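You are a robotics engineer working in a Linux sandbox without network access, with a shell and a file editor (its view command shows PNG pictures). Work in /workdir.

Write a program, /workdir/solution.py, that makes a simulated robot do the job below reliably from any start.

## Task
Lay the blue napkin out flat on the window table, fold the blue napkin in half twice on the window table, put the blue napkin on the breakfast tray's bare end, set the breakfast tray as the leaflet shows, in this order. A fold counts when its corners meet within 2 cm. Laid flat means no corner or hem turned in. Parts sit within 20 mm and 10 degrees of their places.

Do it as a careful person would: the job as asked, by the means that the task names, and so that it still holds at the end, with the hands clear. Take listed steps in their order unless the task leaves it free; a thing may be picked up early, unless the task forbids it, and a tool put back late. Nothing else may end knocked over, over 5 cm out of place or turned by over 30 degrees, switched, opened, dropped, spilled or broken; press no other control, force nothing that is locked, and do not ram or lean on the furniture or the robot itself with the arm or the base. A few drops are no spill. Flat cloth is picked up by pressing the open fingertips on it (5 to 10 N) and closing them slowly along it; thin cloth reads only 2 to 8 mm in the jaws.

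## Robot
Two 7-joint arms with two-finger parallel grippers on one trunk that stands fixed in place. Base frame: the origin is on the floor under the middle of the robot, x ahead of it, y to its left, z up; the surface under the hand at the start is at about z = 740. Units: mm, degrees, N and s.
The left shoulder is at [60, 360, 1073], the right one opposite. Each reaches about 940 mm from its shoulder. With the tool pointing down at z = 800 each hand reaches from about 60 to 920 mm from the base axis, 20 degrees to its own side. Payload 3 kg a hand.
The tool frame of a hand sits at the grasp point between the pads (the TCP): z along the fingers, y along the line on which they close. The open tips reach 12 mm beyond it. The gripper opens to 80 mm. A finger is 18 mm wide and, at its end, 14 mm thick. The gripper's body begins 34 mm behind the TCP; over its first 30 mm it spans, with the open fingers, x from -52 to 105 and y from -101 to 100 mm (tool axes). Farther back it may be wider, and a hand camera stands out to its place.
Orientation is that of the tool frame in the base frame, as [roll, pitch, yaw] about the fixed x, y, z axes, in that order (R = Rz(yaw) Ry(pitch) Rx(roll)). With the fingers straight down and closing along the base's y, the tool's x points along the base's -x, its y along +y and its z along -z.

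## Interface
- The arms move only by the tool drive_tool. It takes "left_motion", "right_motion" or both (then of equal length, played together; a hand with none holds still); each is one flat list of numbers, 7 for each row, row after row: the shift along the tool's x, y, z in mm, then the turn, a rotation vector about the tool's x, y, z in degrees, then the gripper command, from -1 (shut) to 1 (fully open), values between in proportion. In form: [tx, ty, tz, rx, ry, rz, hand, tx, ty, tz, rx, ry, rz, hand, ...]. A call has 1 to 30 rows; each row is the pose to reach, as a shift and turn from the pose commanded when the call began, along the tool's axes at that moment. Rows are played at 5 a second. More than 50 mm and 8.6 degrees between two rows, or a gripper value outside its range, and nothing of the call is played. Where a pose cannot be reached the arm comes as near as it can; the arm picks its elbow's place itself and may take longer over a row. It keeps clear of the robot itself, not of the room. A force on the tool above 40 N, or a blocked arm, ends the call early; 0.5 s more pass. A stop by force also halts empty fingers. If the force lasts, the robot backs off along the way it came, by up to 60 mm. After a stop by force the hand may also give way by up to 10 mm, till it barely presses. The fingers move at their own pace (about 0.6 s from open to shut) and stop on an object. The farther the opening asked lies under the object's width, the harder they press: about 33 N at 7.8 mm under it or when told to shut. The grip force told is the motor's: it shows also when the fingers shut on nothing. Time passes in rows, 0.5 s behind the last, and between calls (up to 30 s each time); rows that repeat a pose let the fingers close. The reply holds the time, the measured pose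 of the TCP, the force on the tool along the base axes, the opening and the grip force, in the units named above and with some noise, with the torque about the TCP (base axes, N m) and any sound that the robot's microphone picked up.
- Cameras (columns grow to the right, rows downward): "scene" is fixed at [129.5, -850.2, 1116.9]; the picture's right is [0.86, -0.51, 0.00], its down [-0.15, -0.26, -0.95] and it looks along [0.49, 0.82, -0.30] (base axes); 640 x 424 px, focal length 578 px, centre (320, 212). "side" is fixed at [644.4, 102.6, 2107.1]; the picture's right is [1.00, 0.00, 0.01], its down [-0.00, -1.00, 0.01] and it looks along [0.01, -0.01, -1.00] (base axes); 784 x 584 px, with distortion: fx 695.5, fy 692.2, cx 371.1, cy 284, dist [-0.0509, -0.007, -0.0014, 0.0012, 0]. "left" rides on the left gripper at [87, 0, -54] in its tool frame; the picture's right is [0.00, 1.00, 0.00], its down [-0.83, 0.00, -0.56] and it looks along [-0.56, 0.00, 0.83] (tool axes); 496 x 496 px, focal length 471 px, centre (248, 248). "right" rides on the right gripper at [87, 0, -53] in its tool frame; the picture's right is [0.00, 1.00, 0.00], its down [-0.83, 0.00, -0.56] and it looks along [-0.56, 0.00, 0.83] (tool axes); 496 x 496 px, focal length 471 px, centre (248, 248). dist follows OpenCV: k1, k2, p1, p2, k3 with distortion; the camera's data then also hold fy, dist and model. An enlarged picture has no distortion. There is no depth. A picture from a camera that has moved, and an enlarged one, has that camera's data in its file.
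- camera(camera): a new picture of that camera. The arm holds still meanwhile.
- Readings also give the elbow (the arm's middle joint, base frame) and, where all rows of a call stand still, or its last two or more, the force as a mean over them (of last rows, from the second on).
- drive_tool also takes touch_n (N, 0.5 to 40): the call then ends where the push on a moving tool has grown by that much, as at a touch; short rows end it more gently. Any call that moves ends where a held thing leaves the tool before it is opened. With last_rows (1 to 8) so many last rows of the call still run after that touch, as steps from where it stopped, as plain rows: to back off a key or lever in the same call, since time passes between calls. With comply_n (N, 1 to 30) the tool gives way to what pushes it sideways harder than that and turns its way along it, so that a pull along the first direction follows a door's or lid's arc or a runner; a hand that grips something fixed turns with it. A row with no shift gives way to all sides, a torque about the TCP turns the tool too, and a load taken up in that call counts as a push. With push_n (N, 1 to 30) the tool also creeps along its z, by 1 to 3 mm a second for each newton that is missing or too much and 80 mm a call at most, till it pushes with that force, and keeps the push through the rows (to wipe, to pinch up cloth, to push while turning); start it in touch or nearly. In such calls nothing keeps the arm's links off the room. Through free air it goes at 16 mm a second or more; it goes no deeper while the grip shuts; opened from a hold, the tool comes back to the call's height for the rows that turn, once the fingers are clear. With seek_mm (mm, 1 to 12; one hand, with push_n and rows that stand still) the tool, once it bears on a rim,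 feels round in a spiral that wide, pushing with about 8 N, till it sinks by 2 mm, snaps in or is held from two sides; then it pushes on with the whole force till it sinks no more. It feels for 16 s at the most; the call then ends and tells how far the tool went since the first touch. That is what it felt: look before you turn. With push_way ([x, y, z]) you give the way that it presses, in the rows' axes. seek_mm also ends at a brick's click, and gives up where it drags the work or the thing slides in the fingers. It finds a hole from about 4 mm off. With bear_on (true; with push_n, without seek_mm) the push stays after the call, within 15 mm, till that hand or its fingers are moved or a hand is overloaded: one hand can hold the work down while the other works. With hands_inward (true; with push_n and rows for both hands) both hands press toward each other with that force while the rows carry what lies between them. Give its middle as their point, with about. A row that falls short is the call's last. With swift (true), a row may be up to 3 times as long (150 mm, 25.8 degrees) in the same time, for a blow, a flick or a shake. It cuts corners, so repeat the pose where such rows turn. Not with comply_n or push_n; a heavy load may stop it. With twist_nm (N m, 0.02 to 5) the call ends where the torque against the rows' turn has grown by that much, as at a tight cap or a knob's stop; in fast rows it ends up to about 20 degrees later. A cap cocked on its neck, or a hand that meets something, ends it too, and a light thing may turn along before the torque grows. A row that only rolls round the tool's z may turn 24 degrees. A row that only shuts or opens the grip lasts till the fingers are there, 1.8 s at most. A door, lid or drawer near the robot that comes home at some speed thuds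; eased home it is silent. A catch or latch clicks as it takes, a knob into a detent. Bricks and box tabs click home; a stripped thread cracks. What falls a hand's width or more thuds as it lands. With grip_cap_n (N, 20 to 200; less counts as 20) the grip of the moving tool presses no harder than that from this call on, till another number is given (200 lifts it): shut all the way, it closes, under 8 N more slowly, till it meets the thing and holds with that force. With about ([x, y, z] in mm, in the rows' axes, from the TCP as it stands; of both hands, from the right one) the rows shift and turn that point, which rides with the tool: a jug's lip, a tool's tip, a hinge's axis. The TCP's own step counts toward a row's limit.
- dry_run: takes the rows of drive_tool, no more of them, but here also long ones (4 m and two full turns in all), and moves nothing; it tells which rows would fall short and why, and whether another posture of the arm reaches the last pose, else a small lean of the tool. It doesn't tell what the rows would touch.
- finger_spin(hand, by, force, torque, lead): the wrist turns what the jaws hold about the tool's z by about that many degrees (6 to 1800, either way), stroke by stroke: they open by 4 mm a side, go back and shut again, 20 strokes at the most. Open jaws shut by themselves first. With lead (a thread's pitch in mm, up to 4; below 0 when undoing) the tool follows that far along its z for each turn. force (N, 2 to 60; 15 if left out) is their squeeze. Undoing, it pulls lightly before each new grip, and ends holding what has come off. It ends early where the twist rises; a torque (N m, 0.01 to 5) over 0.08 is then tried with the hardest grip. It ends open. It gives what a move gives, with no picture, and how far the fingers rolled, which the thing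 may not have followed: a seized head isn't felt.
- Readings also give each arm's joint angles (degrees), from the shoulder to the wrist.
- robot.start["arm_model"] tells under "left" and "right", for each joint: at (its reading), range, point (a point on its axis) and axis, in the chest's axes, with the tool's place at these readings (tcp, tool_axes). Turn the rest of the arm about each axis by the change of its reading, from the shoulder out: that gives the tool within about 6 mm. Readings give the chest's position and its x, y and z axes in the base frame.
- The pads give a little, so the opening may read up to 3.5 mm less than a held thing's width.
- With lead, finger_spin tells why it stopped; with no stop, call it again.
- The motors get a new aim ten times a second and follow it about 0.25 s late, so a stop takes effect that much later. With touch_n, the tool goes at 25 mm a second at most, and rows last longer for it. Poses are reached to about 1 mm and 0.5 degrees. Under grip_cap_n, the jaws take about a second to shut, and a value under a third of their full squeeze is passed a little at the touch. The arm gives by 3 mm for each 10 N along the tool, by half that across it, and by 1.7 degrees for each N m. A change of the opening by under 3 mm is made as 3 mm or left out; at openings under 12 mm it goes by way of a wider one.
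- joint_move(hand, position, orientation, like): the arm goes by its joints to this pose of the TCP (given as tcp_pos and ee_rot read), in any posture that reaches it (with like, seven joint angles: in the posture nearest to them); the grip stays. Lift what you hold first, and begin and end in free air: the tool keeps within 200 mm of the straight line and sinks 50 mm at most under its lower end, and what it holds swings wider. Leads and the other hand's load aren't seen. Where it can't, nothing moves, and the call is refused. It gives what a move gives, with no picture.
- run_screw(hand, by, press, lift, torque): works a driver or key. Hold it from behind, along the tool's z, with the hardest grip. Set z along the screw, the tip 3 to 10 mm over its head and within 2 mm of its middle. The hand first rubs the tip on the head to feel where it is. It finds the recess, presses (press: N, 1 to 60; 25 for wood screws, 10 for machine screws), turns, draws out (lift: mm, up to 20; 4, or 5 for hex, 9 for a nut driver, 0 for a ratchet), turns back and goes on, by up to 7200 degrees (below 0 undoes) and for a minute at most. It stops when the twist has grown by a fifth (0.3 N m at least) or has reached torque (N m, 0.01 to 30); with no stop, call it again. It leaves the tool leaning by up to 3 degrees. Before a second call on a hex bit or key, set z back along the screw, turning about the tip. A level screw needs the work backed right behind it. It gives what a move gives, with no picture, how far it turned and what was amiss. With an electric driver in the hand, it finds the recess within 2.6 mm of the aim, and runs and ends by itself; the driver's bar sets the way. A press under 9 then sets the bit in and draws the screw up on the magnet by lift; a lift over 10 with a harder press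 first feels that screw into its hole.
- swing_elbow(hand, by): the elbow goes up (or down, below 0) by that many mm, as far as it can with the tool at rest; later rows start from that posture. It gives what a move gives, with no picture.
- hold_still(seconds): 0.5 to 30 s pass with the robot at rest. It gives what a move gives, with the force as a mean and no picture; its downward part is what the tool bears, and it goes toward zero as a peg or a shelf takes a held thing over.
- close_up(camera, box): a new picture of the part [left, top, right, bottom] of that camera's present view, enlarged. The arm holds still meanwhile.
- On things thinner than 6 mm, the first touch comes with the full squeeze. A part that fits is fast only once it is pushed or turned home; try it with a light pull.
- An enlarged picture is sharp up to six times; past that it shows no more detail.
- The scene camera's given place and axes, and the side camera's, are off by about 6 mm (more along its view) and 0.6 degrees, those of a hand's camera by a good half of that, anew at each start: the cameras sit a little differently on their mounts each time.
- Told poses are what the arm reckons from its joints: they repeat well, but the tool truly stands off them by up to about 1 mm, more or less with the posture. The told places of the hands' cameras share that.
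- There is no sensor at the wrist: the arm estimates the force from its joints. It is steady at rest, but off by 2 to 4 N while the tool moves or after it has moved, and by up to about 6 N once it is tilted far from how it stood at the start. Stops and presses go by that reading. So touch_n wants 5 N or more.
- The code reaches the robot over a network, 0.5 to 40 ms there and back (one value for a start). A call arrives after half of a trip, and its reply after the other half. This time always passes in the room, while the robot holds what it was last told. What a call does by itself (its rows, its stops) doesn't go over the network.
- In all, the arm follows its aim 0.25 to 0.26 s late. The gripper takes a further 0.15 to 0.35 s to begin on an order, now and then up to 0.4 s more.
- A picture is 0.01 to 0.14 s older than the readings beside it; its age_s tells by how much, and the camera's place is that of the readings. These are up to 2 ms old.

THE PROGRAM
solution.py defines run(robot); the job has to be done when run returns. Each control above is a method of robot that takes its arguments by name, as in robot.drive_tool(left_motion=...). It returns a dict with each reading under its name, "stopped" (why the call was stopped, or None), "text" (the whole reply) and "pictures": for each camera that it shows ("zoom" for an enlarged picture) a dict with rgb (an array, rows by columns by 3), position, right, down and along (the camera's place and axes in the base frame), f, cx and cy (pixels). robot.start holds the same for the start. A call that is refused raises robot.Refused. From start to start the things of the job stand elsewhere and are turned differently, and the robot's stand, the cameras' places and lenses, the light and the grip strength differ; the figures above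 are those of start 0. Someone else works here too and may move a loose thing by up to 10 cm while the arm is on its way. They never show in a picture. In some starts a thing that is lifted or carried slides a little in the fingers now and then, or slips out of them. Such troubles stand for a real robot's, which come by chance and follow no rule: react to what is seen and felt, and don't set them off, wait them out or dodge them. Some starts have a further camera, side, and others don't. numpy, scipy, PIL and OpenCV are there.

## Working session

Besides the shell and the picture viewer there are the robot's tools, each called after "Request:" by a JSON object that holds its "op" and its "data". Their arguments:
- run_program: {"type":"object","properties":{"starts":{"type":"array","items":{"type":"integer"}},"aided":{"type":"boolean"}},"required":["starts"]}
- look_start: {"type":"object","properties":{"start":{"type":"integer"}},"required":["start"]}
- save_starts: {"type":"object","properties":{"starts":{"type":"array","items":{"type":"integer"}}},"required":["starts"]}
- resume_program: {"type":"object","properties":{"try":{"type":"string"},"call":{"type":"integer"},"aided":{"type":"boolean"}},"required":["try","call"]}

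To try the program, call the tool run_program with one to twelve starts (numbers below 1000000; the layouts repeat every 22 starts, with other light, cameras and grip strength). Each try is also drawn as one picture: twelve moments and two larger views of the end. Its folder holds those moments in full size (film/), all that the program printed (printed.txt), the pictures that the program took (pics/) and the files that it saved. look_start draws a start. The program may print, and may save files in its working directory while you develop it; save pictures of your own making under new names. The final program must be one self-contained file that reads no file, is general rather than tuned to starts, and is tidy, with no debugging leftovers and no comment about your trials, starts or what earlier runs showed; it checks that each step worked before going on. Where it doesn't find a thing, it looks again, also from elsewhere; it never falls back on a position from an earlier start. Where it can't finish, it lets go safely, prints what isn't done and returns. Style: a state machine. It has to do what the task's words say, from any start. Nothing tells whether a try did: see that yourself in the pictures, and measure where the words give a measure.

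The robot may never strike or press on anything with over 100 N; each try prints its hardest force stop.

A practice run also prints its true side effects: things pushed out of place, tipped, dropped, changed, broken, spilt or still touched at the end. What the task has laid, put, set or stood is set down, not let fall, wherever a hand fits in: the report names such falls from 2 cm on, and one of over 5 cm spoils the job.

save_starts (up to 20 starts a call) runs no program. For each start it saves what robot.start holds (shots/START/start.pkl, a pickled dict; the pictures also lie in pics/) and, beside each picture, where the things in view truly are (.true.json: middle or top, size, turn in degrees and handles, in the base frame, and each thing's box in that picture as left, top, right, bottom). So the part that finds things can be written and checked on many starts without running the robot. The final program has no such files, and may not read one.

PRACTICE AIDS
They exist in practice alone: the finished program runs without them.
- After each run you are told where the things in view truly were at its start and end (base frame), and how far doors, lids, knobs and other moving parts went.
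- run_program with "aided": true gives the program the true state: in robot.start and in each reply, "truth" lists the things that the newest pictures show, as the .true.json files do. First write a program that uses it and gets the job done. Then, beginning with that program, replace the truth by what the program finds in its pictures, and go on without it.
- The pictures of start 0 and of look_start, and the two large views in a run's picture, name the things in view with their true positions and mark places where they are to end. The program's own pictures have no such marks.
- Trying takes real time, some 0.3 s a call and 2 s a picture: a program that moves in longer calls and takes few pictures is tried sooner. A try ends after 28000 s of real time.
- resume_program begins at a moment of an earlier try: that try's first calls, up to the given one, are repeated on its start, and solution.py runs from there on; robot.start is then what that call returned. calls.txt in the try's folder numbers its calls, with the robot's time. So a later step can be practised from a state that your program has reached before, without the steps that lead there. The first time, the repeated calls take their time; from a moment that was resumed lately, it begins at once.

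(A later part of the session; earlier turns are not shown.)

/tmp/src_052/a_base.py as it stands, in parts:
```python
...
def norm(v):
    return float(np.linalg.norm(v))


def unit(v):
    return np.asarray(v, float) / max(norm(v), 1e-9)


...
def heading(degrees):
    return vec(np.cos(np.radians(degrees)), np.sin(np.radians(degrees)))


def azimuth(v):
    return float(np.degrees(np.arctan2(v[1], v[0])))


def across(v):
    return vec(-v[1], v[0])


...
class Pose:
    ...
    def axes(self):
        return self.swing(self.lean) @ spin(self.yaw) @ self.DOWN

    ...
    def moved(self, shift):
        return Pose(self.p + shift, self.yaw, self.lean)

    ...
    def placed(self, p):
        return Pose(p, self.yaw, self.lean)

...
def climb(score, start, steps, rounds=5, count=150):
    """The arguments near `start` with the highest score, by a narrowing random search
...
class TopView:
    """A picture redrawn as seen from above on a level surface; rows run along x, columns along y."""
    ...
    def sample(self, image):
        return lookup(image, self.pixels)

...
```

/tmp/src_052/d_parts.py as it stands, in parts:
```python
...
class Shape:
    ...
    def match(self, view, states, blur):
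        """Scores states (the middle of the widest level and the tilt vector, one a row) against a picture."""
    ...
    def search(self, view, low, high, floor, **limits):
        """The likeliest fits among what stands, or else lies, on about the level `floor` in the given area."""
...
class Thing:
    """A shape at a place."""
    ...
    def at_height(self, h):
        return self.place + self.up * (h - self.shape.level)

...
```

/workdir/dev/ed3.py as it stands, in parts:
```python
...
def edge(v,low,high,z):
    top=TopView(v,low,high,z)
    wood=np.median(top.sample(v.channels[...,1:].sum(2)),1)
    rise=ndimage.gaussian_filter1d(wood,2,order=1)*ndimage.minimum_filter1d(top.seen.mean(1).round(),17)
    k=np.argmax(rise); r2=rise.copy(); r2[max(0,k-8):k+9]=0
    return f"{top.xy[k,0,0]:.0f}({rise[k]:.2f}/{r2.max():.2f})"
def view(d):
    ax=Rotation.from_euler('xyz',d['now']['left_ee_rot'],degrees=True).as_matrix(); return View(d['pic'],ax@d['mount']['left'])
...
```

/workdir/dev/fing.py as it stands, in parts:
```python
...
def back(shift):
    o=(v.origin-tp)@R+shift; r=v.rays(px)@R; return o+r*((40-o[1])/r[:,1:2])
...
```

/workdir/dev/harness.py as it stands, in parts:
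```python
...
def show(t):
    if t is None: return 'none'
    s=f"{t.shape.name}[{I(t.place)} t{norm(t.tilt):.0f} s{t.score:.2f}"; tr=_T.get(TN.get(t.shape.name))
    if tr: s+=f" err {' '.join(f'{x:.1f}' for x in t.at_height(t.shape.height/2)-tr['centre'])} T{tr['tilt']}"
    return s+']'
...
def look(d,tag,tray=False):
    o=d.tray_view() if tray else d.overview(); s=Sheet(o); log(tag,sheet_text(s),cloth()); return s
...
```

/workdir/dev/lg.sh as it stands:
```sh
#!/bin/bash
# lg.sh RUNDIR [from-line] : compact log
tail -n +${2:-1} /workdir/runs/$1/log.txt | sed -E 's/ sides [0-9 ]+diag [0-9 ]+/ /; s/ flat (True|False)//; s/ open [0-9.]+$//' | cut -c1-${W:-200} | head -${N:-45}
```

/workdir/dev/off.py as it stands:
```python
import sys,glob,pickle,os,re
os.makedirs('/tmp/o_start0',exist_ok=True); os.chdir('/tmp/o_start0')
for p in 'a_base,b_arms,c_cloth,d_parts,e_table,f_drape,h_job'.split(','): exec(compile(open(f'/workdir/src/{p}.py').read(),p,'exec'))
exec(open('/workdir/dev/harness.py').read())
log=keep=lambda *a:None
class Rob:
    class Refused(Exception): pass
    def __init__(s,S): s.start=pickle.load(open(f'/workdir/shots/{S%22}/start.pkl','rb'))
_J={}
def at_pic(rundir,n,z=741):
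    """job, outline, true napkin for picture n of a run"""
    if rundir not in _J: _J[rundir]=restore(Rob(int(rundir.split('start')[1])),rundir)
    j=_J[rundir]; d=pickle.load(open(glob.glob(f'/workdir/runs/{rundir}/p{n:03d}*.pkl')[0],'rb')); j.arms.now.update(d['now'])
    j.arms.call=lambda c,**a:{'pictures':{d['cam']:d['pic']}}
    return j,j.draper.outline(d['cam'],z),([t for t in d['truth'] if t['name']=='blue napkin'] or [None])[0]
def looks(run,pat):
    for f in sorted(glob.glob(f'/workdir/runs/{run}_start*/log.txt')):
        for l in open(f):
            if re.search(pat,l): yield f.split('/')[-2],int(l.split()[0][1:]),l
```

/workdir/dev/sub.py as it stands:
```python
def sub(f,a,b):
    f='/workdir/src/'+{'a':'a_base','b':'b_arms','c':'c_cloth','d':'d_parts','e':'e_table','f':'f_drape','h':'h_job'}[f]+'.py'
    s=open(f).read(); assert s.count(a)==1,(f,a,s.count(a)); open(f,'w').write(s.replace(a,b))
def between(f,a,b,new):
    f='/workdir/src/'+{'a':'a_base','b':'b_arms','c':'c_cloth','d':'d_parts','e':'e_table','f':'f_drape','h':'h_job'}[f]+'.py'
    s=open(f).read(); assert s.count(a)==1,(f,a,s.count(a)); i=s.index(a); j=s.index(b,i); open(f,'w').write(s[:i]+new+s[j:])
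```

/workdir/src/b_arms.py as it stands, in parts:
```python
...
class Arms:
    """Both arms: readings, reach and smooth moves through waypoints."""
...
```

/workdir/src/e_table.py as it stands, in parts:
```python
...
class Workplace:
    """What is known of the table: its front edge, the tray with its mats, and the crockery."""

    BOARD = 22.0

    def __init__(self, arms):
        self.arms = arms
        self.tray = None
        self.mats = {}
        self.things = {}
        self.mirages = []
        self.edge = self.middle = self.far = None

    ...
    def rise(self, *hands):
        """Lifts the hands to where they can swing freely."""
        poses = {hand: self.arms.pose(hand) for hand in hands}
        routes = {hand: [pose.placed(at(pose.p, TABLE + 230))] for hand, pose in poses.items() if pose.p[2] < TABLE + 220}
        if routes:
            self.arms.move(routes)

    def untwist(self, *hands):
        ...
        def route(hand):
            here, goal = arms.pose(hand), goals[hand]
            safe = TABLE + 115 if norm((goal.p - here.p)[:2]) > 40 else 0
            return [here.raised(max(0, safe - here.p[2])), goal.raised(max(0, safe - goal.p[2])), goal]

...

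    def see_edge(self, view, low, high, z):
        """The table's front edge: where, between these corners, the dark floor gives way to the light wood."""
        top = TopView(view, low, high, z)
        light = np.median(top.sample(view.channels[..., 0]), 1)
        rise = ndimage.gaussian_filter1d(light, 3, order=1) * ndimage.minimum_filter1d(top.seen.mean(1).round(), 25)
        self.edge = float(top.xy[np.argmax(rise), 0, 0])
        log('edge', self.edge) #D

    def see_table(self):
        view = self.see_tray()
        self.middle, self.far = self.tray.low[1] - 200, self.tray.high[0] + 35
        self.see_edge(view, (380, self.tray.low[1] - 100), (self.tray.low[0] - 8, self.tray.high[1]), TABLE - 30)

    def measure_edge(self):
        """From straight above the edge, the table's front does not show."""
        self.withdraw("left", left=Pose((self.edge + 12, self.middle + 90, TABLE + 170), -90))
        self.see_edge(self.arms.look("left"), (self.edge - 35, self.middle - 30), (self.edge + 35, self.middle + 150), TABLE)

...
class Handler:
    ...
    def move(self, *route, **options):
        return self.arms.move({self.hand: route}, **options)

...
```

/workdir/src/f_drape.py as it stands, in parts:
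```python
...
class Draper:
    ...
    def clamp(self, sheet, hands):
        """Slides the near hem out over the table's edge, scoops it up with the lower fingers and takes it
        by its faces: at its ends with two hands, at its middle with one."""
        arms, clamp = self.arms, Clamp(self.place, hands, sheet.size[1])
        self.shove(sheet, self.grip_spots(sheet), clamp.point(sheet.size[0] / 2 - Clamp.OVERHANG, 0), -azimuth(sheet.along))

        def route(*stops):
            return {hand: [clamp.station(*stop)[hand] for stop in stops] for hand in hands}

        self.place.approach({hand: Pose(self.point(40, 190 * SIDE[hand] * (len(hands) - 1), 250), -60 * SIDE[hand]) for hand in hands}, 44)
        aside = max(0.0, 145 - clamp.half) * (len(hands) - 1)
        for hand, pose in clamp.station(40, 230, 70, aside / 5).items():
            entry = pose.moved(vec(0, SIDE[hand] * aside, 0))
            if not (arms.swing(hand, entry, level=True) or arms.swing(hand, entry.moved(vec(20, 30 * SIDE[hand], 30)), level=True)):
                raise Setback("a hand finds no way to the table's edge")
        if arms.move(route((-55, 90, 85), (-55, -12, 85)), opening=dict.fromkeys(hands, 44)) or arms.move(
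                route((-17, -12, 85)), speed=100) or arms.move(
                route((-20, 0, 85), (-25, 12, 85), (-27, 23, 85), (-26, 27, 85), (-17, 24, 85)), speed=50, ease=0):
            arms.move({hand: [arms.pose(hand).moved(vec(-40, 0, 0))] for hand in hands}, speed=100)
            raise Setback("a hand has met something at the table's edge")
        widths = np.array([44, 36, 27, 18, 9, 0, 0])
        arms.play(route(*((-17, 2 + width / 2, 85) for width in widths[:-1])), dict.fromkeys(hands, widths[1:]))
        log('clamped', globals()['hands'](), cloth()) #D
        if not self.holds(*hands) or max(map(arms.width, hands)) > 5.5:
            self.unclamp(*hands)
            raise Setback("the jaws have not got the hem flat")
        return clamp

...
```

```bash
cd /workdir; python - <<'E'
exec(open('/workdir/dev/sub.py').read())
between('e','    def see_edge(self, view, low, high, z):','    def see_table','''    def see_edge(self, view, low, high, z):
        """The table's front edge: where, between these corners, the dark grey floor gives way to the
        light brown wood. The top begins behind its lipping."""
        top = TopView(view, low, high, z)
        wood = np.median(top.sample(view.channels.sum(2)), 1)
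        rise = ndimage.gaussian_filter1d(wood, 2, order=1) * ndimage.minimum_filter1d(top.seen.mean(1).round(), 17)
        self.edge = float(top.xy[np.argmax(rise), 0, 0]) + self.LIPPING
        log('edge', self.edge) #D

''')
sub('e','    BOARD = 22.0\n','    BOARD, LIPPING = 22.0, 5.0\n')
sub('e','(self.edge - 35, self.middle - 30), (self.edge + 35, self.middle + 150)','(self.edge - 35, self.middle - 30), (self.edge + 20, self.middle + 150)')
sub('e','''        """Lifts the hands to where they can swing freely."""
        poses = {hand: self.arms.pose(hand) for hand in hands}
        routes = {hand: [pose.placed(at(pose.p, TABLE + 230))] for hand, pose in poses.items() if pose.p[2] < TABLE + 220}
        if routes:
            self.arms.move(routes)
''','''        """Lifts the hands to where they can swing freely; hands that are caught first draw back."""
        for _ in range(3):
            low = {hand: self.arms.pose(hand) for hand in hands if self.arms.pose(hand).p[2] < TABLE + 220}
            if not low or not self.arms.move({hand: [pose.placed(at(pose.p, TABLE + 230))] for hand, pose in low.items()}):
                return
            for hand, pose in low.items():
                self.arms.move({hand: [pose.moved(-45 * pose.axes[:, 2])]}, speed=60)
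''')
sub('f','''            arms.move({hand: [arms.pose(hand).moved(vec(-40, 0, 0))] for hand in hands}, speed=100)
''','''            for hand in 2 * list(hands):
                arms.move({hand: route((-70, -12, 85))[hand]}, speed=60)
''')
E
sed -i 's/view.channels\[...,1:\].sum(2)/v.channels.sum(2)/; s/v.channels\[...,1:\].sum(2)/v.channels.sum(2)/; /^for S in range(40)/,+3d' dev/ed3.py; python dev/ed3.py; n=$(grep -n "^#578" runs/053_start85/log.txt | head -1 | cut -d: -f1); N=62 W=190 dev/lg.sh 053_start85 $n | grep -v "carry level"; grep -h clamped runs/053_start{7,85}/log.txt | cut -c1-150 | grep "w[78][0-9]"
```

```text
start13 522(0.18/0.14) 521(0.21/0.09) 521(0.17/0.03)
start15 531(0.16/0.10) 530(0.15/0.06) 522(0.19/0.03)
start21 521(0.19/0.13) 522(0.22/0.07) 522(0.21/0.02)
start67 519(0.20/0.12) 520(0.18/0.06) 520(0.18/0.03)
_start7 522(0.16/0.11) 522(0.15/0.06) 520(0.18/0.03)
start70 527(0.17/0.06) 527(0.16/0.06) 521(0.19/0.02)
start82 530(0.19/0.07) 529(0.20/0.03) 520(0.14/0.03)
start85 526(0.15/0.13) 525(0.16/0.06) 520(0.18/0.03)
522(0.17/0.05) 529(0.20/0.05) 518(0.17/0.08) 528(0.15/0.08) 522(0.19/0.03) 522(0.18/0.07) 523(0.24/0.07) 522(0.22/0.06) 523(0.16/0.04) 522(0.15/0.06) 520(0.21/0.06) 528(0.15/0.05) 522(0.16/0.06) 521(0.20/0.09) 522(0.22/0.03) 521(0.14/0.05) 520(0.20/0.06) 522(0.16/0.06) 521(0.19/0.08) 530(0.15/0.05) 520(0.21/0.08) 522(0.19/0.03) 526(0.14/0.06) 521(0.20/0.04) 528(0.15/0.06) 528(0.16/0.04) 521(0.20/0.09) 521(0.19/0.09) 530(0.15/0.06) 522(0.20/0.07) 520(0.21/0.07) 522(0.17/0.03) 524(0.15/0.08) 526(0.14/0.05) 522(0.21/0.07) 522(0.15/0.06) 528(0.15/0.06)
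#578 1127s down egg cup 0.6
#580 1131s put egg cup[877 305 789 t0 s1.00 err 0.7 -0.2 0.0 T0]
#584 1134s crockery bowl[841 423 807 t0 s0.77 err -6.2 -1.2 -0.5 T0] egg cup[877 305 789 t0 s0.67 err 0.7 -0.2 0.0 T0]
#586 1134s crockery egg[770 -336 765 t0 s0.70 err 8.3 -2.0 -10.3 T0] butter pot[592 -128 779 t2 s0.74 err 0.5 -0.2 -1.0 T0] lid[630 -305 762 t0 s0.56 err -1.7 -0.2 1.0 T0]
#586 1134s plan right 770 -336 773 45 0 0 0.3 to 659 52 763 0 0
#588 1137s see egg[771 -258 773 t90 s0.63 err -1.4 -7.4 0.3 T90]
#588 1137s plan right 768 -265 773 62 3 5 4.3 to 659 52 761 -80 42
#590 1140s see egg[772 -253 773 t97 s0.63 err 1.5 4.9 -0.6 T90]
#590 1140s plan right 773 -245 772 85 -1 -13 5.7 to 659 52 761 -73 52
#592 1142s see egg[772 -249 772 t98 s0.81 err 1.4 0.6 -1.5 T90]
#592 1142s plan right 772 -257 771 90 0 13 6.2 to 659 52 761 -78 45
#594 1144s see egg[772 -253 774 t98 s0.66 err 1.4 5.1 0.4 T90]
#594 1144s plan right 772 -245 773 91 0 -13 5.7 to 659 52 761 -79 44
#594 1144s SETBACK the egg is not seen the same way twice L[490 364 1100|0] w79.9 fz1 R[772 -256 827|90] w79.9 fz0
#598 1148s crockery bowl[841 423 807 t0 s0.77 err -6.2 -1.2 -0.5 T0] egg cup[877 305 789 t0 s0.68 err 0.7 -0.2 0.0 T0]
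#600 1148s crockery egg[769 -251 774 t99 s0.75 err -1.4 -1.2 0.0 T90] butter pot[592 -128 779 t2 s0.74 err 0.5 -0.2 -1.0 T0] lid[630 -305 762 t0 s0.55 err -1.7 -0.2 1.0 T0]
#600 1148s plan right 770 -259 772 99 -2 14 4.7 to 659 52 761 -84 32
#602 1152s see egg[772 -252 774 t100 s0.71 err 1.3 6.0 -0.1 T90]
#602 1152s plan right 772 -244 772 92 0 -15 6.1 to 659 52 761 -79 43
#604 1154s see egg[773 -250 772 t100 s0.80 err 1.6 0.5 -1.3 T90]
#604 1154s plan right 773 -257 771 90 0 15 6.6 to 659 52 761 -78 44
#606 1156s see egg[772 -252 773 t100 s0.63 err 1.0 6.2 -0.3 T90]
#606 1156s plan right 772 -244 772 93 1 -15 6.2 to 659 52 761 -80 41
#608 1158s see egg[772 -250 772 t100 s0.80 err 1.4 0.5 -1.3 T90]
#608 1158s plan right 772 -257 771 90 0 16 6.7 to 659 52 761 -78 45
#608 1158s SETBACK the egg is not seen the same way twice L[489 364 1100|0] w79.9 fz0 R[773 -243 828|93] w79.9 fz-1
#612 1162s crockery bowl[841 423 807 t0 s0.78 err -6.2 -1.2 -0.5 T0] egg cup[877 305 789 t0 s0.67 err 0.7 -0.2 0.0 T0]
#614 1162s crockery egg[769 -252 773 t103 s0.74 err -1.3 -1.6 -1.0 T90] butter pot[592 -128 779 t2 s0.73 err 0.5 -0.2 -1.0 T0] lid[630 -305 762 t0 s0.55 err -1.7 -0.2 1.0 T0]
#614 1162s plan right 771 -259 771 104 -4 18 5.1 to 659 52 761 -86 25
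#616 1167s see egg[771 -233 763 t104 s0.63 err 0.9 16.8 -10.9 T90]
#616 1167s plan right 772 -241 761 97 -2 19 13.5 to 659 52 761 -83 35
#618 1168s see egg[773 -238 765 t105 s0.63 err 2.2 12.1 -9.4 T90]
#618 1168s plan right 773 -246 763 88 1 20 14.8 to 659 52 761 -77 47
#620 1172s short 5
#621 1174s grasped egg 39.2 egg[773 -238 765 t105 s0.63 err 0.2 16.1 -9.4 T99]
#622 1179s steer short -1 0 -5 64 58 -36 83 34 49 51
#624 1182s down egg -2.0
#626 1185s put egg[659 52 761 t90 s1.00 err 15.6 -9.9 0.0 T99]
#626 1185s plan left 652 56 761 -32 21 -13 16.9 to 877 305 789 0 0
#629 1191s see egg[649 60 752 t93 s0.50 err 5.3 -2.8 -9.1 T99]
#629 1191s plan left 641 62 752 -16 21 -6 33.1 to 877 305 789 0 0
#631 1194s see egg[646 64 751 t96 s0.54 err 10.2 -0.3 -10.2 T99]
#631 1194s SETBACK there is no room to grasp the egg L[642 62 807|-16] w79.9 fz1 R[469 -267 1120|-0] w79.9 fz-1
#635 1197s crockery bowl[841 423 807 t0 s0.79 err -6.2 -1.2 -0.5 T0] egg cup[877 305 789 t0 s0.67 err 0.7 -0.2 0.0 T0]
#635 1197s plan left 654 64 750 -183 -11 1 4.7 to 659 52 761 -76 49
#637 1204s see egg[642 63 762 t103 s0.65 err -1.7 0.3 0.1 T99]
#637 1204s plan left 635 66 760 -205 17 -8 7.9 to 659 52 761 -82 38
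#639 1206s see egg[652 63 772 t90 s0.37 err 14.4 2.9 11.4 T99]
#639 1206s SETBACK the egg is not where it was L[635 66 815|-204] w79.9 fz1 R[469 -267 1120|-0] w79.9 fz-1
#644 1214s crockery bowl[841 423 807 t0 s0.78 err -6.2 -1.2 -0.5 T0] egg cup[877 305 789 t0 s0.67 err 0.7 -0.2 0.0 T0]
#646 1214s crockery butter pot[592 -128 779 t2 s0.72 err 0.5 -0.2 -1.0 T0] lid[630 -305 762 t0 s0.55 err -1.7 -0.2 1.0 T0]
#649 1218s crockery butter pot[592 -128 779 t2 s0.77 err 0.5 -0.2 -1.0 T0]
#652 1222s crockery bowl[841 423 807 t0 s0.74 err -6.2 -1.2 -0.5 T0] egg cup[877 305 789 t0 s0.53 err 0.7 -0.2 0.0 T0]
#655 1224s crockery butter pot[592 -128 779 t2 s0.77 err 0.5 -0.2 -1.0 T0] lid[630 -305 762 t0 s0.63 err -1.7 -0.2 1.0 T0]
#659 1230s crockery egg[637 60 770 t95 s0.73 err -6.8 -2.4 8.6 T99] butter pot[592 -128 779 t2 s0.78 err 0.5 -0.2 -1.0 T0]
#659 1230s plan left 629 63 769 -18 28 -9 17.6 to 877 305 789 0 0
#661 1233s see egg[643 62 761 t96 s0.81 err -0.3 -0.4 -0.2 T99]
#661 1233s plan left 636 65 760 -28 22 -12 27.5 to 877 305 789 0 0
#664 1239s grasped egg 41.1 egg[643 62 761 t96 s0.81 err -0.3 -0.4 -0.2 T99]
#667 1244s seat visible 0.0
#314 634s clamped L[506 1 742|-90] w10.8 fz-3 R[470 -268 1120|0] w80.0 fz0 | 653 -79 741, 655 -74 742, 652 -76 747, 656 -75 741 open 0.24
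#340 682s clamped L[506 0 742|-90] w3.2 fz-3 R[470 -268 1120|-0] w80.0 fz0 | 653 -76 741, 655 -72 742, 652 -74 747, 656 -73 741 open 0.25
#187 360s clamped L[507 16 742|-90] w3.0 fz1 R[470 -268 1120|-0] w79.5 fz0 | 653 -64 742, 655 -64 741, 649 -57 748, 657 -61 746 open 0.24
#502 989s clamped L[508 14 742|-90] w8.5 fz0 R[470 -268 1120|-0] w79.9 fz-1 | 658 -65 744, 659 -65 741, 656 -58 752, 655 -59 751 open 0.25
#528 1040s clamped L[507 15 743|-90] w3.3 fz3 R[470 -268 1120|-0] w79.9 fz1 | 661 -63 745, 661 -63 741, 658 -57 750, 660 -56 750 open 0.26
```

```bash
cd /workdir; sed -n 1,170p src/d_parts.py
```

```text
# ---------------------------------------------------------------- seeing the crockery

class Shape:
    """A round thing. `profile` is its outside as (radius, height) from foot to top, `arcs` its
    sharp edges as (radius, height, degrees in sight, weight), `sides` the heights between which its
    outline shows and `paints` its colours as (radius, height, colour)."""

    def __init__(self, name, profile, arcs, sides, paints, topples=False):
        self.name, self.paints, self.topples = name, paints, topples
        self.profile = np.array(profile, float)
        self.radius, self.height = self.profile.max(0)
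        self.level = max(h for r, h in profile if r == self.radius)
        self.arcs = np.array([(r, h, np.radians(a)) for r, h, span, count in arcs
                              for a in np.linspace(-span / 2, span / 2, count, endpoint=False)]).reshape(-1, 3)
        self.sides = []
        for (r0, h0), (r1, h1) in zip(profile, profile[1:]):
            if sides[0] <= h0 and h1 <= sides[1]:
                count = int(np.hypot(r1 - r0, h1 - h0) / 4.5) + 1
                self.sides += [(r0 + (r1 - r0) * t, h0 + (h1 - h0) * t, *unit(vec(h1 - h0, r0 - r1)), sign)
                               for t in (np.arange(count) + 0.5) / count for sign in (-1, 1)]
        self.sides = np.array(self.sides).reshape(-1, 5)

    def standing(self, xy, floor):
        return Thing(self, (xy[0], xy[1], floor + self.level, 0, 0))

    def lying(self, xy, floor, toward):
        return Thing(self, (xy[0], xy[1], floor + self.radius, *(90 * heading(toward))))

    def match(self, view, states, blur):
        """Scores states (the middle of the widest level and the tilt vector, one a row) against a picture."""
        tilt = np.radians(np.hypot(states[:, 3], states[:, 4]))[:, None]
        up = np.c_[units(states[:, 3:]) * np.sin(tilt), np.cos(tilt)][:, None]
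        foot = states[:, None, :3] - up * self.level
        camera = view.origin - foot
        above = (camera * up).sum(-1)
        front = units(camera - up * above[..., None])
        away, side = (camera * front).sum(-1), np.cross(up, front)

        def outward(angle):
            return front * np.cos(angle)[..., None] + side * np.sin(angle)[..., None]

        def point(r, h, angle):
            return foot + outward(angle) * np.reshape(r, (-1, 1)) + up * np.reshape(h, (-1, 1))

        r, h, angle = self.arcs.T
        on_arcs = point(r, h, angle)
        arc_normals = np.cross(on_arcs - view.origin, outward(angle + np.pi / 2))
        r, h, out, rise, sign = self.sides.T
        cosine = (out * r + rise * (h - above)) / (out * away)
        angle = sign * np.arccos(np.clip(cosine, -1, 1))
        side_normals = (outward(angle) * out[:, None] + up * rise[:, None]) * (np.abs(cosine) < 1)[..., None]
        edges = view.edge_match(np.hstack([on_arcs, point(r, h, angle)]), np.hstack([arc_normals, side_normals]), blur)
        around = np.linspace(0, 2 * np.pi, 10, endpoint=False)
        colours = np.mean([view.colour_match(point(r, h, around), colour) for r, h, colour in self.paints], 0)
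        return edges * (0.1 + 0.9 * ramp(colours, 0.1, 0.7))

    def fit(self, view, start, play=4.0, sink=7.0, tilting=14.0):
        """The thing near the state `start`: about `play` mm aside, `sink` mm higher or lower.
        It keeps the tilt of that state unless another fits clearly better."""
        start = np.array(start, float)
        scale, ray = view.scale(start[:3]), unit(start[:3] - view.origin)
        aside = unit(np.cross(ray, view.axes[1]))
        steps = np.zeros((5, 5))
        steps[:3, :3] = aside * play, np.cross(ray, aside) * play, ray * sink * 0.7
        steps[3:, 3:] = np.eye(2) * tilting

        def settle(state, steps, count):
            for blur, share in ((round(1.0 * scale, 1), 1.0), (round(0.5 * scale, 1), 0.6), (0.6, 0.2)):
                def score(states):
                    astray = (np.maximum(0, np.abs(states[:, 2] - start[2]) - sink)
                              + np.maximum(0, np.abs(np.hypot(*states[:, 3:].T) - norm(start[3:])) - 2.5 * tilting))
                    return self.match(view, states, blur) - 0.03 * astray

                narrowed = steps * np.where(np.arange(len(steps)) < 2, share ** 2, share)[:, None]
                state, best = climb(score, state, narrowed, count=count)
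            return Thing(self, state, best)

        if norm(start[3:]) > 60:
            steps[3, 3:] = 8 * unit(across(start[3:]))
            flipped = (*Thing(self, start).at_height(self.height - self.level), *-start[3:])
            return max((settle(np.array(state), steps[:4], 120) for state in (start, flipped)), key=lambda thing: thing.score)
        found = plain = settle(start, steps[:3], 80)
        if tilting and len(self.arcs) and plain.score < 0.62:
            for state in (plain.state, start):
                tilted = settle(state, steps, 200)
                if tilted.score > max(found.score, plain.score + 0.05):
                    found = tilted
        return found

    def search(self, view, low, high, floor, **limits):
        """The likeliest fits among what stands, or else lies, on about the level `floor` in the given area."""
        grid = np.mgrid[low[0]:high[0]:4.0, low[1]:high[1]:4.0].reshape(2, -1).T
        tint, found = cv2.blur(view.colours[self.paints[-1][2]], (9, 9)), []
        postures = [[self.standing((0, 0), floor)], [self.lying((0, 0), floor, toward) for toward in range(0, 360, 30)]]
        for models in postures[:1 + self.topples]:
            places = np.pad(grid, ((0, 0), (0, 3)))
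            places = places[lookup(tint, view.pixels(places[None, :, :3] + models[0].place))[0] > 0.3]
            if len(places) == 0 or any(thing.score > 0.55 for thing in found):
                break
            blur = round(2 * view.scale(places.mean(0)[:3] + models[0].place))
            scores = np.concatenate([self.match(view, places + model.state, blur) for model in models])
            states = np.vstack([places + model.state for model in models])[np.argsort(-scores)]
            for _ in range(3):
                if len(states):
                    found.append(self.fit(view, states[0], **limits))
                    states = states[np.hypot(*(states[:, :2] - states[0, :2]).T) > 30]
        return [thing for thing in found if thing.score > 0.35]


class Thing:
    """A shape at a place."""

    def __init__(self, shape, state, score=1.0):
        self.shape, self.state, self.score = shape, np.array(state, float), score
        self.place, self.tilt = self.state[:3], self.state[3:]
        self.axes = Pose.swing(-self.tilt)
        self.up = self.axes[:, 2]

    def is_lying(self):
        return norm(self.tilt) > 60

    def at_height(self, h):
        return self.place + self.up * (h - self.shape.level)

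    def points(self):
        local = np.vstack([ring((0, 0), r, h - self.shape.level) for r, h in self.shape.profile])
        return self.place + local @ self.axes.T

    def gap(self, points):
        """The distance from the nearest of the points to the cylinder around the thing."""
        local = (points - self.at_height(self.shape.height / 2)) @ self.axes
        wide, high = np.hypot(local[:, 0], local[:, 1]) - self.shape.radius, np.abs(local[:, 2]) - self.shape.height / 2
        return float((np.hypot(np.maximum(wide, 0), np.maximum(high, 0)) + np.minimum(np.maximum(wide, high), 0)).min())


EGG_PROFILE = [(21 * np.cos(a), 23 + (31 if a > 0 else 23) * np.sin(a)) for a in np.radians(np.arange(-90, 91, 6))]
BOWL = Shape("bowl", [(28, 0), (28, 8), (42, 19), (47.5, 31), (52.5, 61)],
             [(52.5, 61, 360, 48), (49.2, 61, 360, 48)], (31, 61), [(51.3, 61, "blue"), (35, 61, "white")])
CUP = Shape("egg cup", [(21, 0), (21, 3), (11, 8), (11, 14), (21, 26), (24, 42)],
            [(24, 42, 360, 30), (21, 42, 360, 36), (21, 1.5, 150, 14)], (26, 42), [(22.5, 42, "white"), (13, 42, "white")], True)
EGG = Shape("egg", EGG_PROFILE, [], (5, 52), [(16, 23, "brown"), (8, 30, "brown")], True)
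POT = Shape("butter pot", [(25, 0), (25, 40)],
            [(24.8, 39.5, 360, 28), (20.3, 40, 360, 42), (25, 0, 150, 10)], (0, 40), [(12, 40, "yellow"), (22.7, 40, "yellow")], True)
LID = Shape("lid", [(19, 0), (19, 6), (26, 6), (26, 9), (6.5, 15), (8.5, 18), (8.5, 27), (5, 30)],
            [(26.2, 9, 360, 42), (8.5, 27, 360, 20), (5, 30, 360, 12)], (18, 27), [(21, 10, "yellow"), (13, 13, "yellow")])
BIG_MAT, *SMALL_MATS = (Shape("mat", [(r, 0), (r, 1)], [(r, 0.5, 360, 48)], (0, 0),
                              [(r + 6, 0, "red"), (r - 6, 0, "cork")]) for r in (40, 28, 26))
LEAFLET = (BOWL, CUP, EGG, POT, LID)
PARTNER = {CUP: EGG, EGG: CUP, POT: LID, LID: POT}
SEAT_HEIGHTS = {EGG: 19.0, LID: 34.0}


def tell_apart(choices):
    """One fit or none from each list, so that no two share a place and the sum of scores is highest."""
    def worth(things):
        crowded = any(norm(a.place[:2] - b.place[:2]) < 0.6 * (a.shape.radius + b.shape.radius)
                      for a, b in itertools.combinations(things, 2))
        return -1 if crowded else sum(thing.score for thing in things)

    picks = ([thing for thing in pick if thing] for pick in itertools.product(*(fits + [None] for fits in choices)))
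    return {thing.shape: thing for thing in max(picks, key=worth)}


class Tray:
    """The tray's rim as a rectangle; `along` runs from its bare end to the mats, and places
    on it are given from the middle of the rim at the bare end."""

    FLOOR, RIM = TABLE + 7, TABLE + 20
```

```bash
cd /workdir; python - <<'E'
exec(open('/workdir/dev/sub.py').read())
between('d','    def fit(self, view, start,','        found = plain = settle','''    def fit(self, view, start, play=4.0, sink=7.0, tilting=14.0, earlier=()):
        """The thing near the state `start`: about `play` mm aside, `sink` mm higher or lower. It keeps the
        tilt of that state unless another fits clearly better. Any `earlier` pictures have to agree."""
        start, views = np.array(start, float), (view, *earlier)
        scale, ray = view.scale(start[:3]), unit(start[:3] - view.origin)
        aside, lying = unit(np.cross(ray, view.axes[1])), norm(start[3:]) > 60
        usual, leeway = (94, 5) if lying else (norm(start[3:]), 2.5 * tilting)
        steps = np.zeros((5, 5))
        steps[:3, :3] = aside * play, np.cross(ray, aside) * play, ray * sink * 0.7
        steps[3:, 3:] = (8 * unit(across(start[3:])), 3 * unit(start[3:])) if lying else np.eye(2) * tilting

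        def settle(state, steps, count):
            for blur, share in ((round(1.0 * scale, 1), 1.0), (round(0.5 * scale, 1), 0.6), (0.6, 0.2)):
                def score(states):
                    astray = (np.maximum(0, np.abs(states[:, 2] - start[2]) - sink)
                              + np.maximum(0, np.abs(np.hypot(*states[:, 3:].T) - usual) - leeway))
                    return np.mean([self.match(seen, states, max(blur, 0.9 * bool(earlier))) for seen in views], 0) - 0.03 * astray

                narrowed = steps * np.where(np.arange(len(steps)) < 2, share ** 2, share)[:, None]
                state, best = climb(score, state, narrowed, count=count)
            return Thing(self, state, best, views)

        if lying:
            flipped = (*Thing(self, start).at_height(self.height - self.level), *-start[3:])
            return max((settle(np.array(state), steps, 150) for state in (start, flipped)), key=lambda thing: thing.score)
''')
sub('d','''    """A shape at a place."""

    def __init__(self, shape, state, score=1.0):
        self.shape, self.state, self.score = shape, np.array(state, float), score
''','''    """A shape at a place, and the pictures that show it there."""

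    def __init__(self, shape, state, score=1.0, views=()):
        self.shape, self.state, self.score, self.views = shape, np.array(state, float), score, views
''')
E
cat > dev/ly.py <<'E'
exec(open('/workdir/dev/off.py').read())
def load(rd,n):
    d=pickle.load(open(sorted(glob.glob(f'/workdir/runs/{rd}/p{n:03d}*.pkl'))[-1],'rb')); h=d['cam']; A=Arms(Rob(0)); A.now.update(d['now']); A.mount_error=d['mount']
    A.call=lambda c,**a:{'pictures':{h:d['pic']}}
    for t in d['truth']: _T[t['name']]=t
    return A.look(h)
def sh(t): return show(t).split('[')[1].split(' ',3)[3][:-1]+f" az{azimuth(t.tilt):.0f}"
for f in sorted(glob.glob('/workdir/runs/0[45]*_start*/log.txt')):
    rd=f.split('/')[-2]; prev=None
    if rd[:3] not in('049','050','053'): continue
    for l in open(f):
        if re.search(' (grasped|put) ',l): prev=None
        m=re.match(r'#(\d+) \d+s (see|crockery) .*?(egg|egg cup|butter pot)\[(-?\d+) (-?\d+) (\d+) t(9\d|1\d\d) s([\d.]+) err ([-\d.]+) ([-\d.]+) ([-\d.]+) T(9\d|1\d\d|8\d)',l)
        if not m: continue
        S={'egg':EGG,'egg cup':CUP,'butter pot':POT}[m.group(3)]; v=load(rd,int(m.group(1))); p=vec(*map(float,m.group(4,5,6)))
        one=max((S.fit(v,(*p,*(92*heading(a))),play=4,sink=7) for a in (0,45,90,135)),key=lambda t:t.score); two=None
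        if m.group(2)=='see' and prev and norm(prev.place-one.place)<30: two=S.fit(v,one.state,play=3,sink=16,earlier=prev.views[:2]+prev.views[2:][-1:])
        prev=two or one
        if m.group(2)=='see': print(rd[1:3],rd[9:],m.group(1),S.name[:5],'|',sh(one),'|',sh(two) if two else '')
E
time python dev/ly.py
```

```text
49 8 88 egg | t96 s0.48 err -9.7 16.6 9.9 T89 az-114 | 
49 8 90 egg | t97 s0.62 err 1.3 0.7 -0.8 T89 az-163 | t93 s0.56 err 1.2 0.8 -0.7 T89 az-161
49 8 92 egg | t89 s0.71 err 0.7 1.4 -0.7 T89 az-159 | t90 s0.48 err 1.0 1.1 -0.8 T89 az-158
49 8 94 egg | t90 s0.77 err 1.1 0.2 0.0 T89 az-159 | t89 s0.51 err 1.1 0.7 -0.5 T89 az-157
49 8 100 egg | t92 s0.70 err 1.2 1.5 -0.1 T89 az-159 | t89 s0.51 err 0.8 1.1 -0.6 T89 az-159
49 8 102 egg | t90 s0.79 err 1.0 0.2 -0.0 T89 az-159 | t89 s0.54 err 1.2 0.5 -0.3 T89 az-158
49 8 104 egg | t90 s0.74 err 1.4 1.1 0.2 T89 az-160 | t89 s0.54 err 0.8 0.7 -0.2 T89 az-158
49 8 110 egg | t91 s0.74 err 1.1 0.4 -0.4 T89 az-159 | t89 s0.62 err 1.0 0.5 -0.3 T89 az-158
49 8 112 egg | t89 s0.72 err 0.6 1.2 -0.6 T89 az-161 | t90 s0.57 err 0.7 0.6 -0.4 T89 az-158
49 8 114 egg | t90 s0.77 err 0.8 1.1 0.0 T89 az-159 | t90 s0.57 err 0.5 0.8 -0.3 T89 az-158
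49 8 116 egg | t90 s0.73 err 0.9 1.2 -0.3 T89 az-159 | t89 s0.67 err 0.6 1.1 -0.3 T89 az-159
49 8 122 egg | t92 s0.73 err 1.3 0.7 -0.8 T89 az-159 | t89 s0.62 err 0.5 0.8 -0.3 T89 az-158
49 8 124 egg | t89 s0.73 err 0.4 1.0 -1.3 T89 az-163 | t89 s0.61 err 0.7 0.7 -0.4 T89 az-157
49 8 128 egg | t90 s0.74 err 1.1 1.2 0.3 T89 az-159 | t89 s0.61 err 0.8 0.8 -0.5 T89 az-158
49 8 130 egg | t90 s0.74 err 1.0 1.2 -0.2 T89 az-159 | t90 s0.64 err 0.7 1.0 -0.5 T89 az-159
49 8 136 egg | t93 s0.70 err 1.5 0.6 -1.1 T89 az-158 | t90 s0.59 err 0.5 0.8 -0.3 T89 az-157
49 8 138 egg | t89 s0.73 err 0.8 1.0 -0.5 T89 az-159 | t90 s0.62 err 0.5 0.6 -0.5 T89 az-157
49 8 142 egg | t93 s0.72 err 0.9 1.1 0.7 T89 az-158 | t90 s0.61 err 0.5 0.7 -0.4 T89 az-157
49 8 144 egg | t89 s0.75 err 1.2 1.6 -0.3 T89 az-160 | t89 s0.63 err 0.7 1.1 -0.4 T89 az-159
49 8 150 egg | t91 s0.75 err 1.4 0.6 -0.6 T89 az-159 | t90 s0.54 err 0.7 0.9 -0.1 T89 az-156
49 8 160 egg | t91 s0.61 err 6.1 -2.9 -5.2 T110 az-10 | 
49 8 178 egg | t95 s0.64 err 8.2 -2.6 0.8 T110 az-27 | 
49 8 180 egg | t99 s0.71 err 0.4 0.4 -0.3 T110 az169 | t97 s0.65 err 0.5 0.8 0.1 T110 az161
49 8 183 egg | t93 s0.51 err 13.5 4.6 -16.6 T110 az-175 | t100 s0.54 err 0.6 0.5 -0.1 T110 az166
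49 8 189 egg | t98 s0.57 err 0.4 0.5 -0.9 T110 az161 | t98 s0.57 err 0.8 0.6 0.2 T110 az162
49 8 191 egg | t99 s0.61 err 1.1 1.0 -0.9 T110 az160 | t99 s0.53 err 1.0 0.4 -0.1 T110 az165
49 8 201 egg | t90 s0.51 err 9.7 -1.2 -10.0 T109 az-8 | 
49 8 218 egg | t97 s0.64 err 0.2 0.6 -0.1 T111 az136 | 
49 8 235 egg | t96 s0.58 err 8.5 -0.8 -10.7 T114 az171 | 
49 8 244 egg | t96 s0.55 err 15.8 2.2 -19.2 T114 az18 | t98 s0.47 err 4.9 1.5 -6.2 T114 az176
49 8 246 egg | t96 s0.54 err 15.0 6.2 -23.6 T114 az-168 | t90 s0.42 err 4.8 1.6 -7.3 T114 az175
49 8 252 egg | t98 s0.57 err -7.8 -0.0 -12.0 T114 az157 | t99 s0.51 err 0.2 0.7 -0.3 T114 az164
49 8 264 egg | t99 s0.71 err 0.2 1.3 1.5 T114 az160 | t99 s0.51 err 0.2 0.9 -0.3 T114 az163
49 8 266 egg | t97 s0.62 err -3.9 1.7 -2.8 T114 az176 | t99 s0.56 err 0.3 1.2 0.6 T114 az164
49 8 268 egg | t95 s0.63 err 6.4 -2.7 -2.2 T114 az-16 | t99 s0.54 err 0.2 1.3 0.5 T114 az162
49 8 275 egg | t99 s0.62 err 1.1 1.7 -0.9 T114 az163 | t99 s0.50 err 0.3 1.4 0.4 T114 az165
49 8 279 egg | t98 s0.61 err 0.6 1.6 -0.4 T114 az163 | t99 s0.50 err 0.9 1.3 -0.8 T114 az166
50 0 82 egg | t91 s0.74 err 0.9 1.8 0.3 T90 az149 | t91 s0.57 err 0.8 1.8 0.2 T90 az149
50 0 84 egg | t91 s0.75 err 1.2 1.2 -0.6 T90 az148 | t91 s0.60 err 1.0 1.4 -0.3 T90 az148
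50 0 95 egg | t99 s0.63 err 1.8 1.7 -5.2 T90 az132 | t93 s0.53 err -0.3 3.9 -11.9 T90 az130
50 0 97 egg | t99 s0.61 err 4.9 1.2 -12.7 T90 az-50 | t98 s0.45 err 0.2 3.7 -13.2 T90 az126
50 0 108 egg | t99 s0.71 err 1.0 1.6 -0.5 T90 az150 | t94 s0.56 err 1.0 1.8 0.2 T90 az149
50 0 110 egg | t91 s0.54 err -1.3 3.0 -3.6 T90 az156 | t97 s0.51 err 0.8 1.7 -0.0 T90 az150
50 0 121 egg | t99 s0.70 err 0.8 1.7 -0.4 T90 az147 | t97 s0.55 err 0.7 1.7 -0.3 T90 az147
50 0 123 egg | t92 s0.76 err 1.6 0.9 -0.9 T90 az149 | t89 s0.59 err 1.0 1.5 -0.1 T90 az149
50 0 134 egg | t98 s0.52 err -2.6 4.2 -7.8 T90 az157 | t95 s0.42 err -0.7 1.3 1.0 T90 az157
50 0 136 egg | t96 s0.50 err -2.6 4.0 -5.9 T90 az152 | t98 s0.39 err -2.3 3.8 -5.9 T90 az156
50 0 147 egg | t95 s0.75 err 0.7 1.8 0.2 T90 az148 | t95 s0.58 err 0.6 1.9 0.3 T90 az148
50 0 149 egg | t89 s0.79 err 1.7 0.9 -0.9 T90 az150 | t89 s0.57 err 1.0 1.5 -0.0 T90 az150
50 0 151 egg | t97 s0.55 err 0.2 3.8 -12.9 T90 az135 | t89 s0.52 err 1.1 1.2 -0.4 T90 az149
50 0 153 egg | t99 s0.61 err 0.6 1.0 0.6 T90 az148 | t90 s0.52 err 1.1 0.8 -0.0 T90 az148
50 0 161 egg | t95 s0.75 err 1.9 1.2 -1.3 T90 az149 | t89 s0.58 err 0.8 1.8 -0.1 T90 az150
50 0 172 egg | t92 s0.86 err 1.6 -0.6 -1.1 T90 az148 | 
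50 0 224 egg | t90 s0.88 err 1.2 -0.1 -0.9 T90 az148 | t90 s0.84 err 1.1 -0.1 -0.8 T90 az150
50 0 265 egg | t93 s0.84 err 1.3 0.2 -0.6 T93 az150 | t93 s0.55 err 1.3 0.2 -0.6 T93 az150
50 0 281 egg | t91 s0.82 err 1.1 -0.8 -0.6 T90 az147 | 
50 0 333 egg | t94 s0.79 err 1.6 -0.3 -0.9 T90 az151 | t90 s0.54 err 1.2 -0.2 -0.8 T90 az149
50 15 94 egg | t98 s0.78 err 1.7 -0.4 -0.3 T104 az54 | t99 s0.63 err 1.6 -0.3 -0.5 T104 az57
50 15 96 egg | t96 s0.66 err 0.7 -2.6 0.5 T104 az52 | t98 s0.54 err 1.4 -1.2 -0.1 T104 az51
50 15 98 egg | t92 s0.64 err 1.1 -1.8 0.7 T104 az53 | t98 s0.56 err 1.2 -1.7 0.1 T104 az53
50 15 164 egg | t90 s0.80 err 2.1 -0.9 -0.4 T90 az144 | t90 s0.80 err 2.3 -1.0 -0.6 T90 az146
50 15 220 egg | t92 s0.85 err 1.1 -1.0 -0.6 T94 az146 | t92 s0.68 err 1.1 -1.0 -0.6 T94 az146
50 15 237 egg | t89 s0.86 err 1.9 -0.4 -0.2 T90 az146 | 
50 15 296 egg | t92 s0.83 err 2.3 -0.3 -0.3 T90 az147 | t92 s0.67 err 2.4 -0.4 -0.3 T90 az147
50 15 303 egg | t94 s0.76 err 1.5 -0.2 -0.2 T90 az146 | t90 s0.67 err 1.8 -0.3 0.0 T90 az147
50 15 305 egg | t90 s0.84 err 2.2 -0.4 -0.2 T90 az146 | t90 s0.70 err 2.0 -0.3 -0.2 T90 az146
50 9 82 egg | t93 s0.78 err 1.6 -1.0 -0.6 T91 az143 | t98 s0.54 err 2.7 -1.5 -2.0 T91 az142
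50 9 84 egg | t90 s0.76 err 1.2 -0.5 -0.5 T91 az143 | t93 s0.59 err 1.7 -1.0 -1.0 T91 az143
50 9 95 egg | t90 s0.83 err 1.0 -0.7 -0.4 T90 az144 | 
50 9 115 egg | t92 s0.80 err 1.0 -0.6 -0.4 T90 az144 | 
50 9 135 egg | t91 s0.82 err 0.6 -0.7 -0.3 T90 az144 | 
50 9 155 egg | t91 s0.82 err 0.6 -0.9 -0.4 T90 az145 | 
50 9 175 egg | t90 s0.82 err 0.6 -1.1 0.1 T90 az144 | 
50 9 195 egg | t89 s0.82 err 0.2 -0.4 -0.1 T90 az145 | 
50 9 215 egg | t90 s0.82 err 1.0 -1.1 -0.2 T90 az144 | 
50 9 235 egg | t89 s0.82 err 0.9 -0.4 -0.4 T90 az144 | 
50 9 237 egg | t89 s0.81 err 0.4 1.4 -0.2 T90 az144 | t92 s0.55 err 0.7 0.4 0.8 T90 az151
50 9 239 egg | t89 s0.83 err 0.7 -0.0 0.0 T90 az145 | t90 s0.62 err 1.0 -0.3 -0.4 T90 az144
50 9 259 egg | t89 s0.83 err -0.1 -0.9 -0.5 T90 az144 | 
50 9 279 egg | t89 s0.82 err 0.2 -0.8 -0.2 T90 az145 | 
53 85 588 egg | t89 s0.76 err 0.9 -1.5 0.8 T90 az-90 | 
53 85 590 egg | t93 s0.77 err 1.8 0.7 -1.1 T90 az-88 | t90 s0.73 err 1.5 -0.2 -0.2 T90 az-88
53 85 592 egg | t93 s0.82 err 1.3 0.3 -0.6 T90 az-90 | t90 s0.73 err 1.3 -0.1 -0.1 T90 az-89
53 85 594 egg | t89 s0.84 err 1.5 0.3 0.3 T90 az-88 | t89 s0.72 err 1.4 0.1 0.0 T90 az-89
53 85 602 egg | t90 s0.84 err 1.3 1.3 -0.5 T90 az-90 | t90 s0.67 err 1.2 1.4 -0.8 T90 az-89
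53 85 604 egg | t93 s0.81 err 1.6 0.3 -0.4 T90 az-90 | t89 s0.66 err 1.5 0.4 0.1 T90 az-90
53 85 606 egg | t91 s0.82 err 1.2 1.2 -0.4 T90 az-88 | t89 s0.68 err 1.3 0.6 -0.1 T90 az-89
53 85 608 egg | t91 s0.81 err 1.4 0.2 -0.1 T90 az-90 | t89 s0.67 err 1.4 0.4 -0.1 T90 az-89
53 85 616 egg | t98 s0.63 err 0.8 10.8 -8.3 T90 az-92 | t90 s0.64 err 1.1 1.4 -0.6 T90 az-90
53 85 618 egg | t98 s0.65 err 2.0 9.4 -8.1 T90 az-96 | t89 s0.69 err 1.2 1.2 -0.3 T90 az-90
53 85 629 egg | t95 s0.75 err -0.0 -0.9 -0.3 T99 az150 | 
53 85 631 egg | t89 s0.60 err 11.4 -0.1 -11.3 T99 az3 | t89 s0.41 err 4.9 0.0 -5.8 T99 az1
53 85 637 egg | t99 s0.76 err -2.0 0.3 -0.2 T99 az150 | t96 s0.65 err -0.5 -0.6 0.3 T99 az150
53 85 639 egg | t97 s0.37 err 14.3 3.0 10.1 T99 az59 | t98 s0.23 err 4.3 1.7 0.4 T99 az-109
53 85 661 egg | t94 s0.57 err 5.3 -2.2 -6.2 T99 az143 | t97 s0.65 err -0.5 -0.4 -0.0 T99 az151
real	1m42.376s
user	1m40.537s
sys	0m0.980s
```

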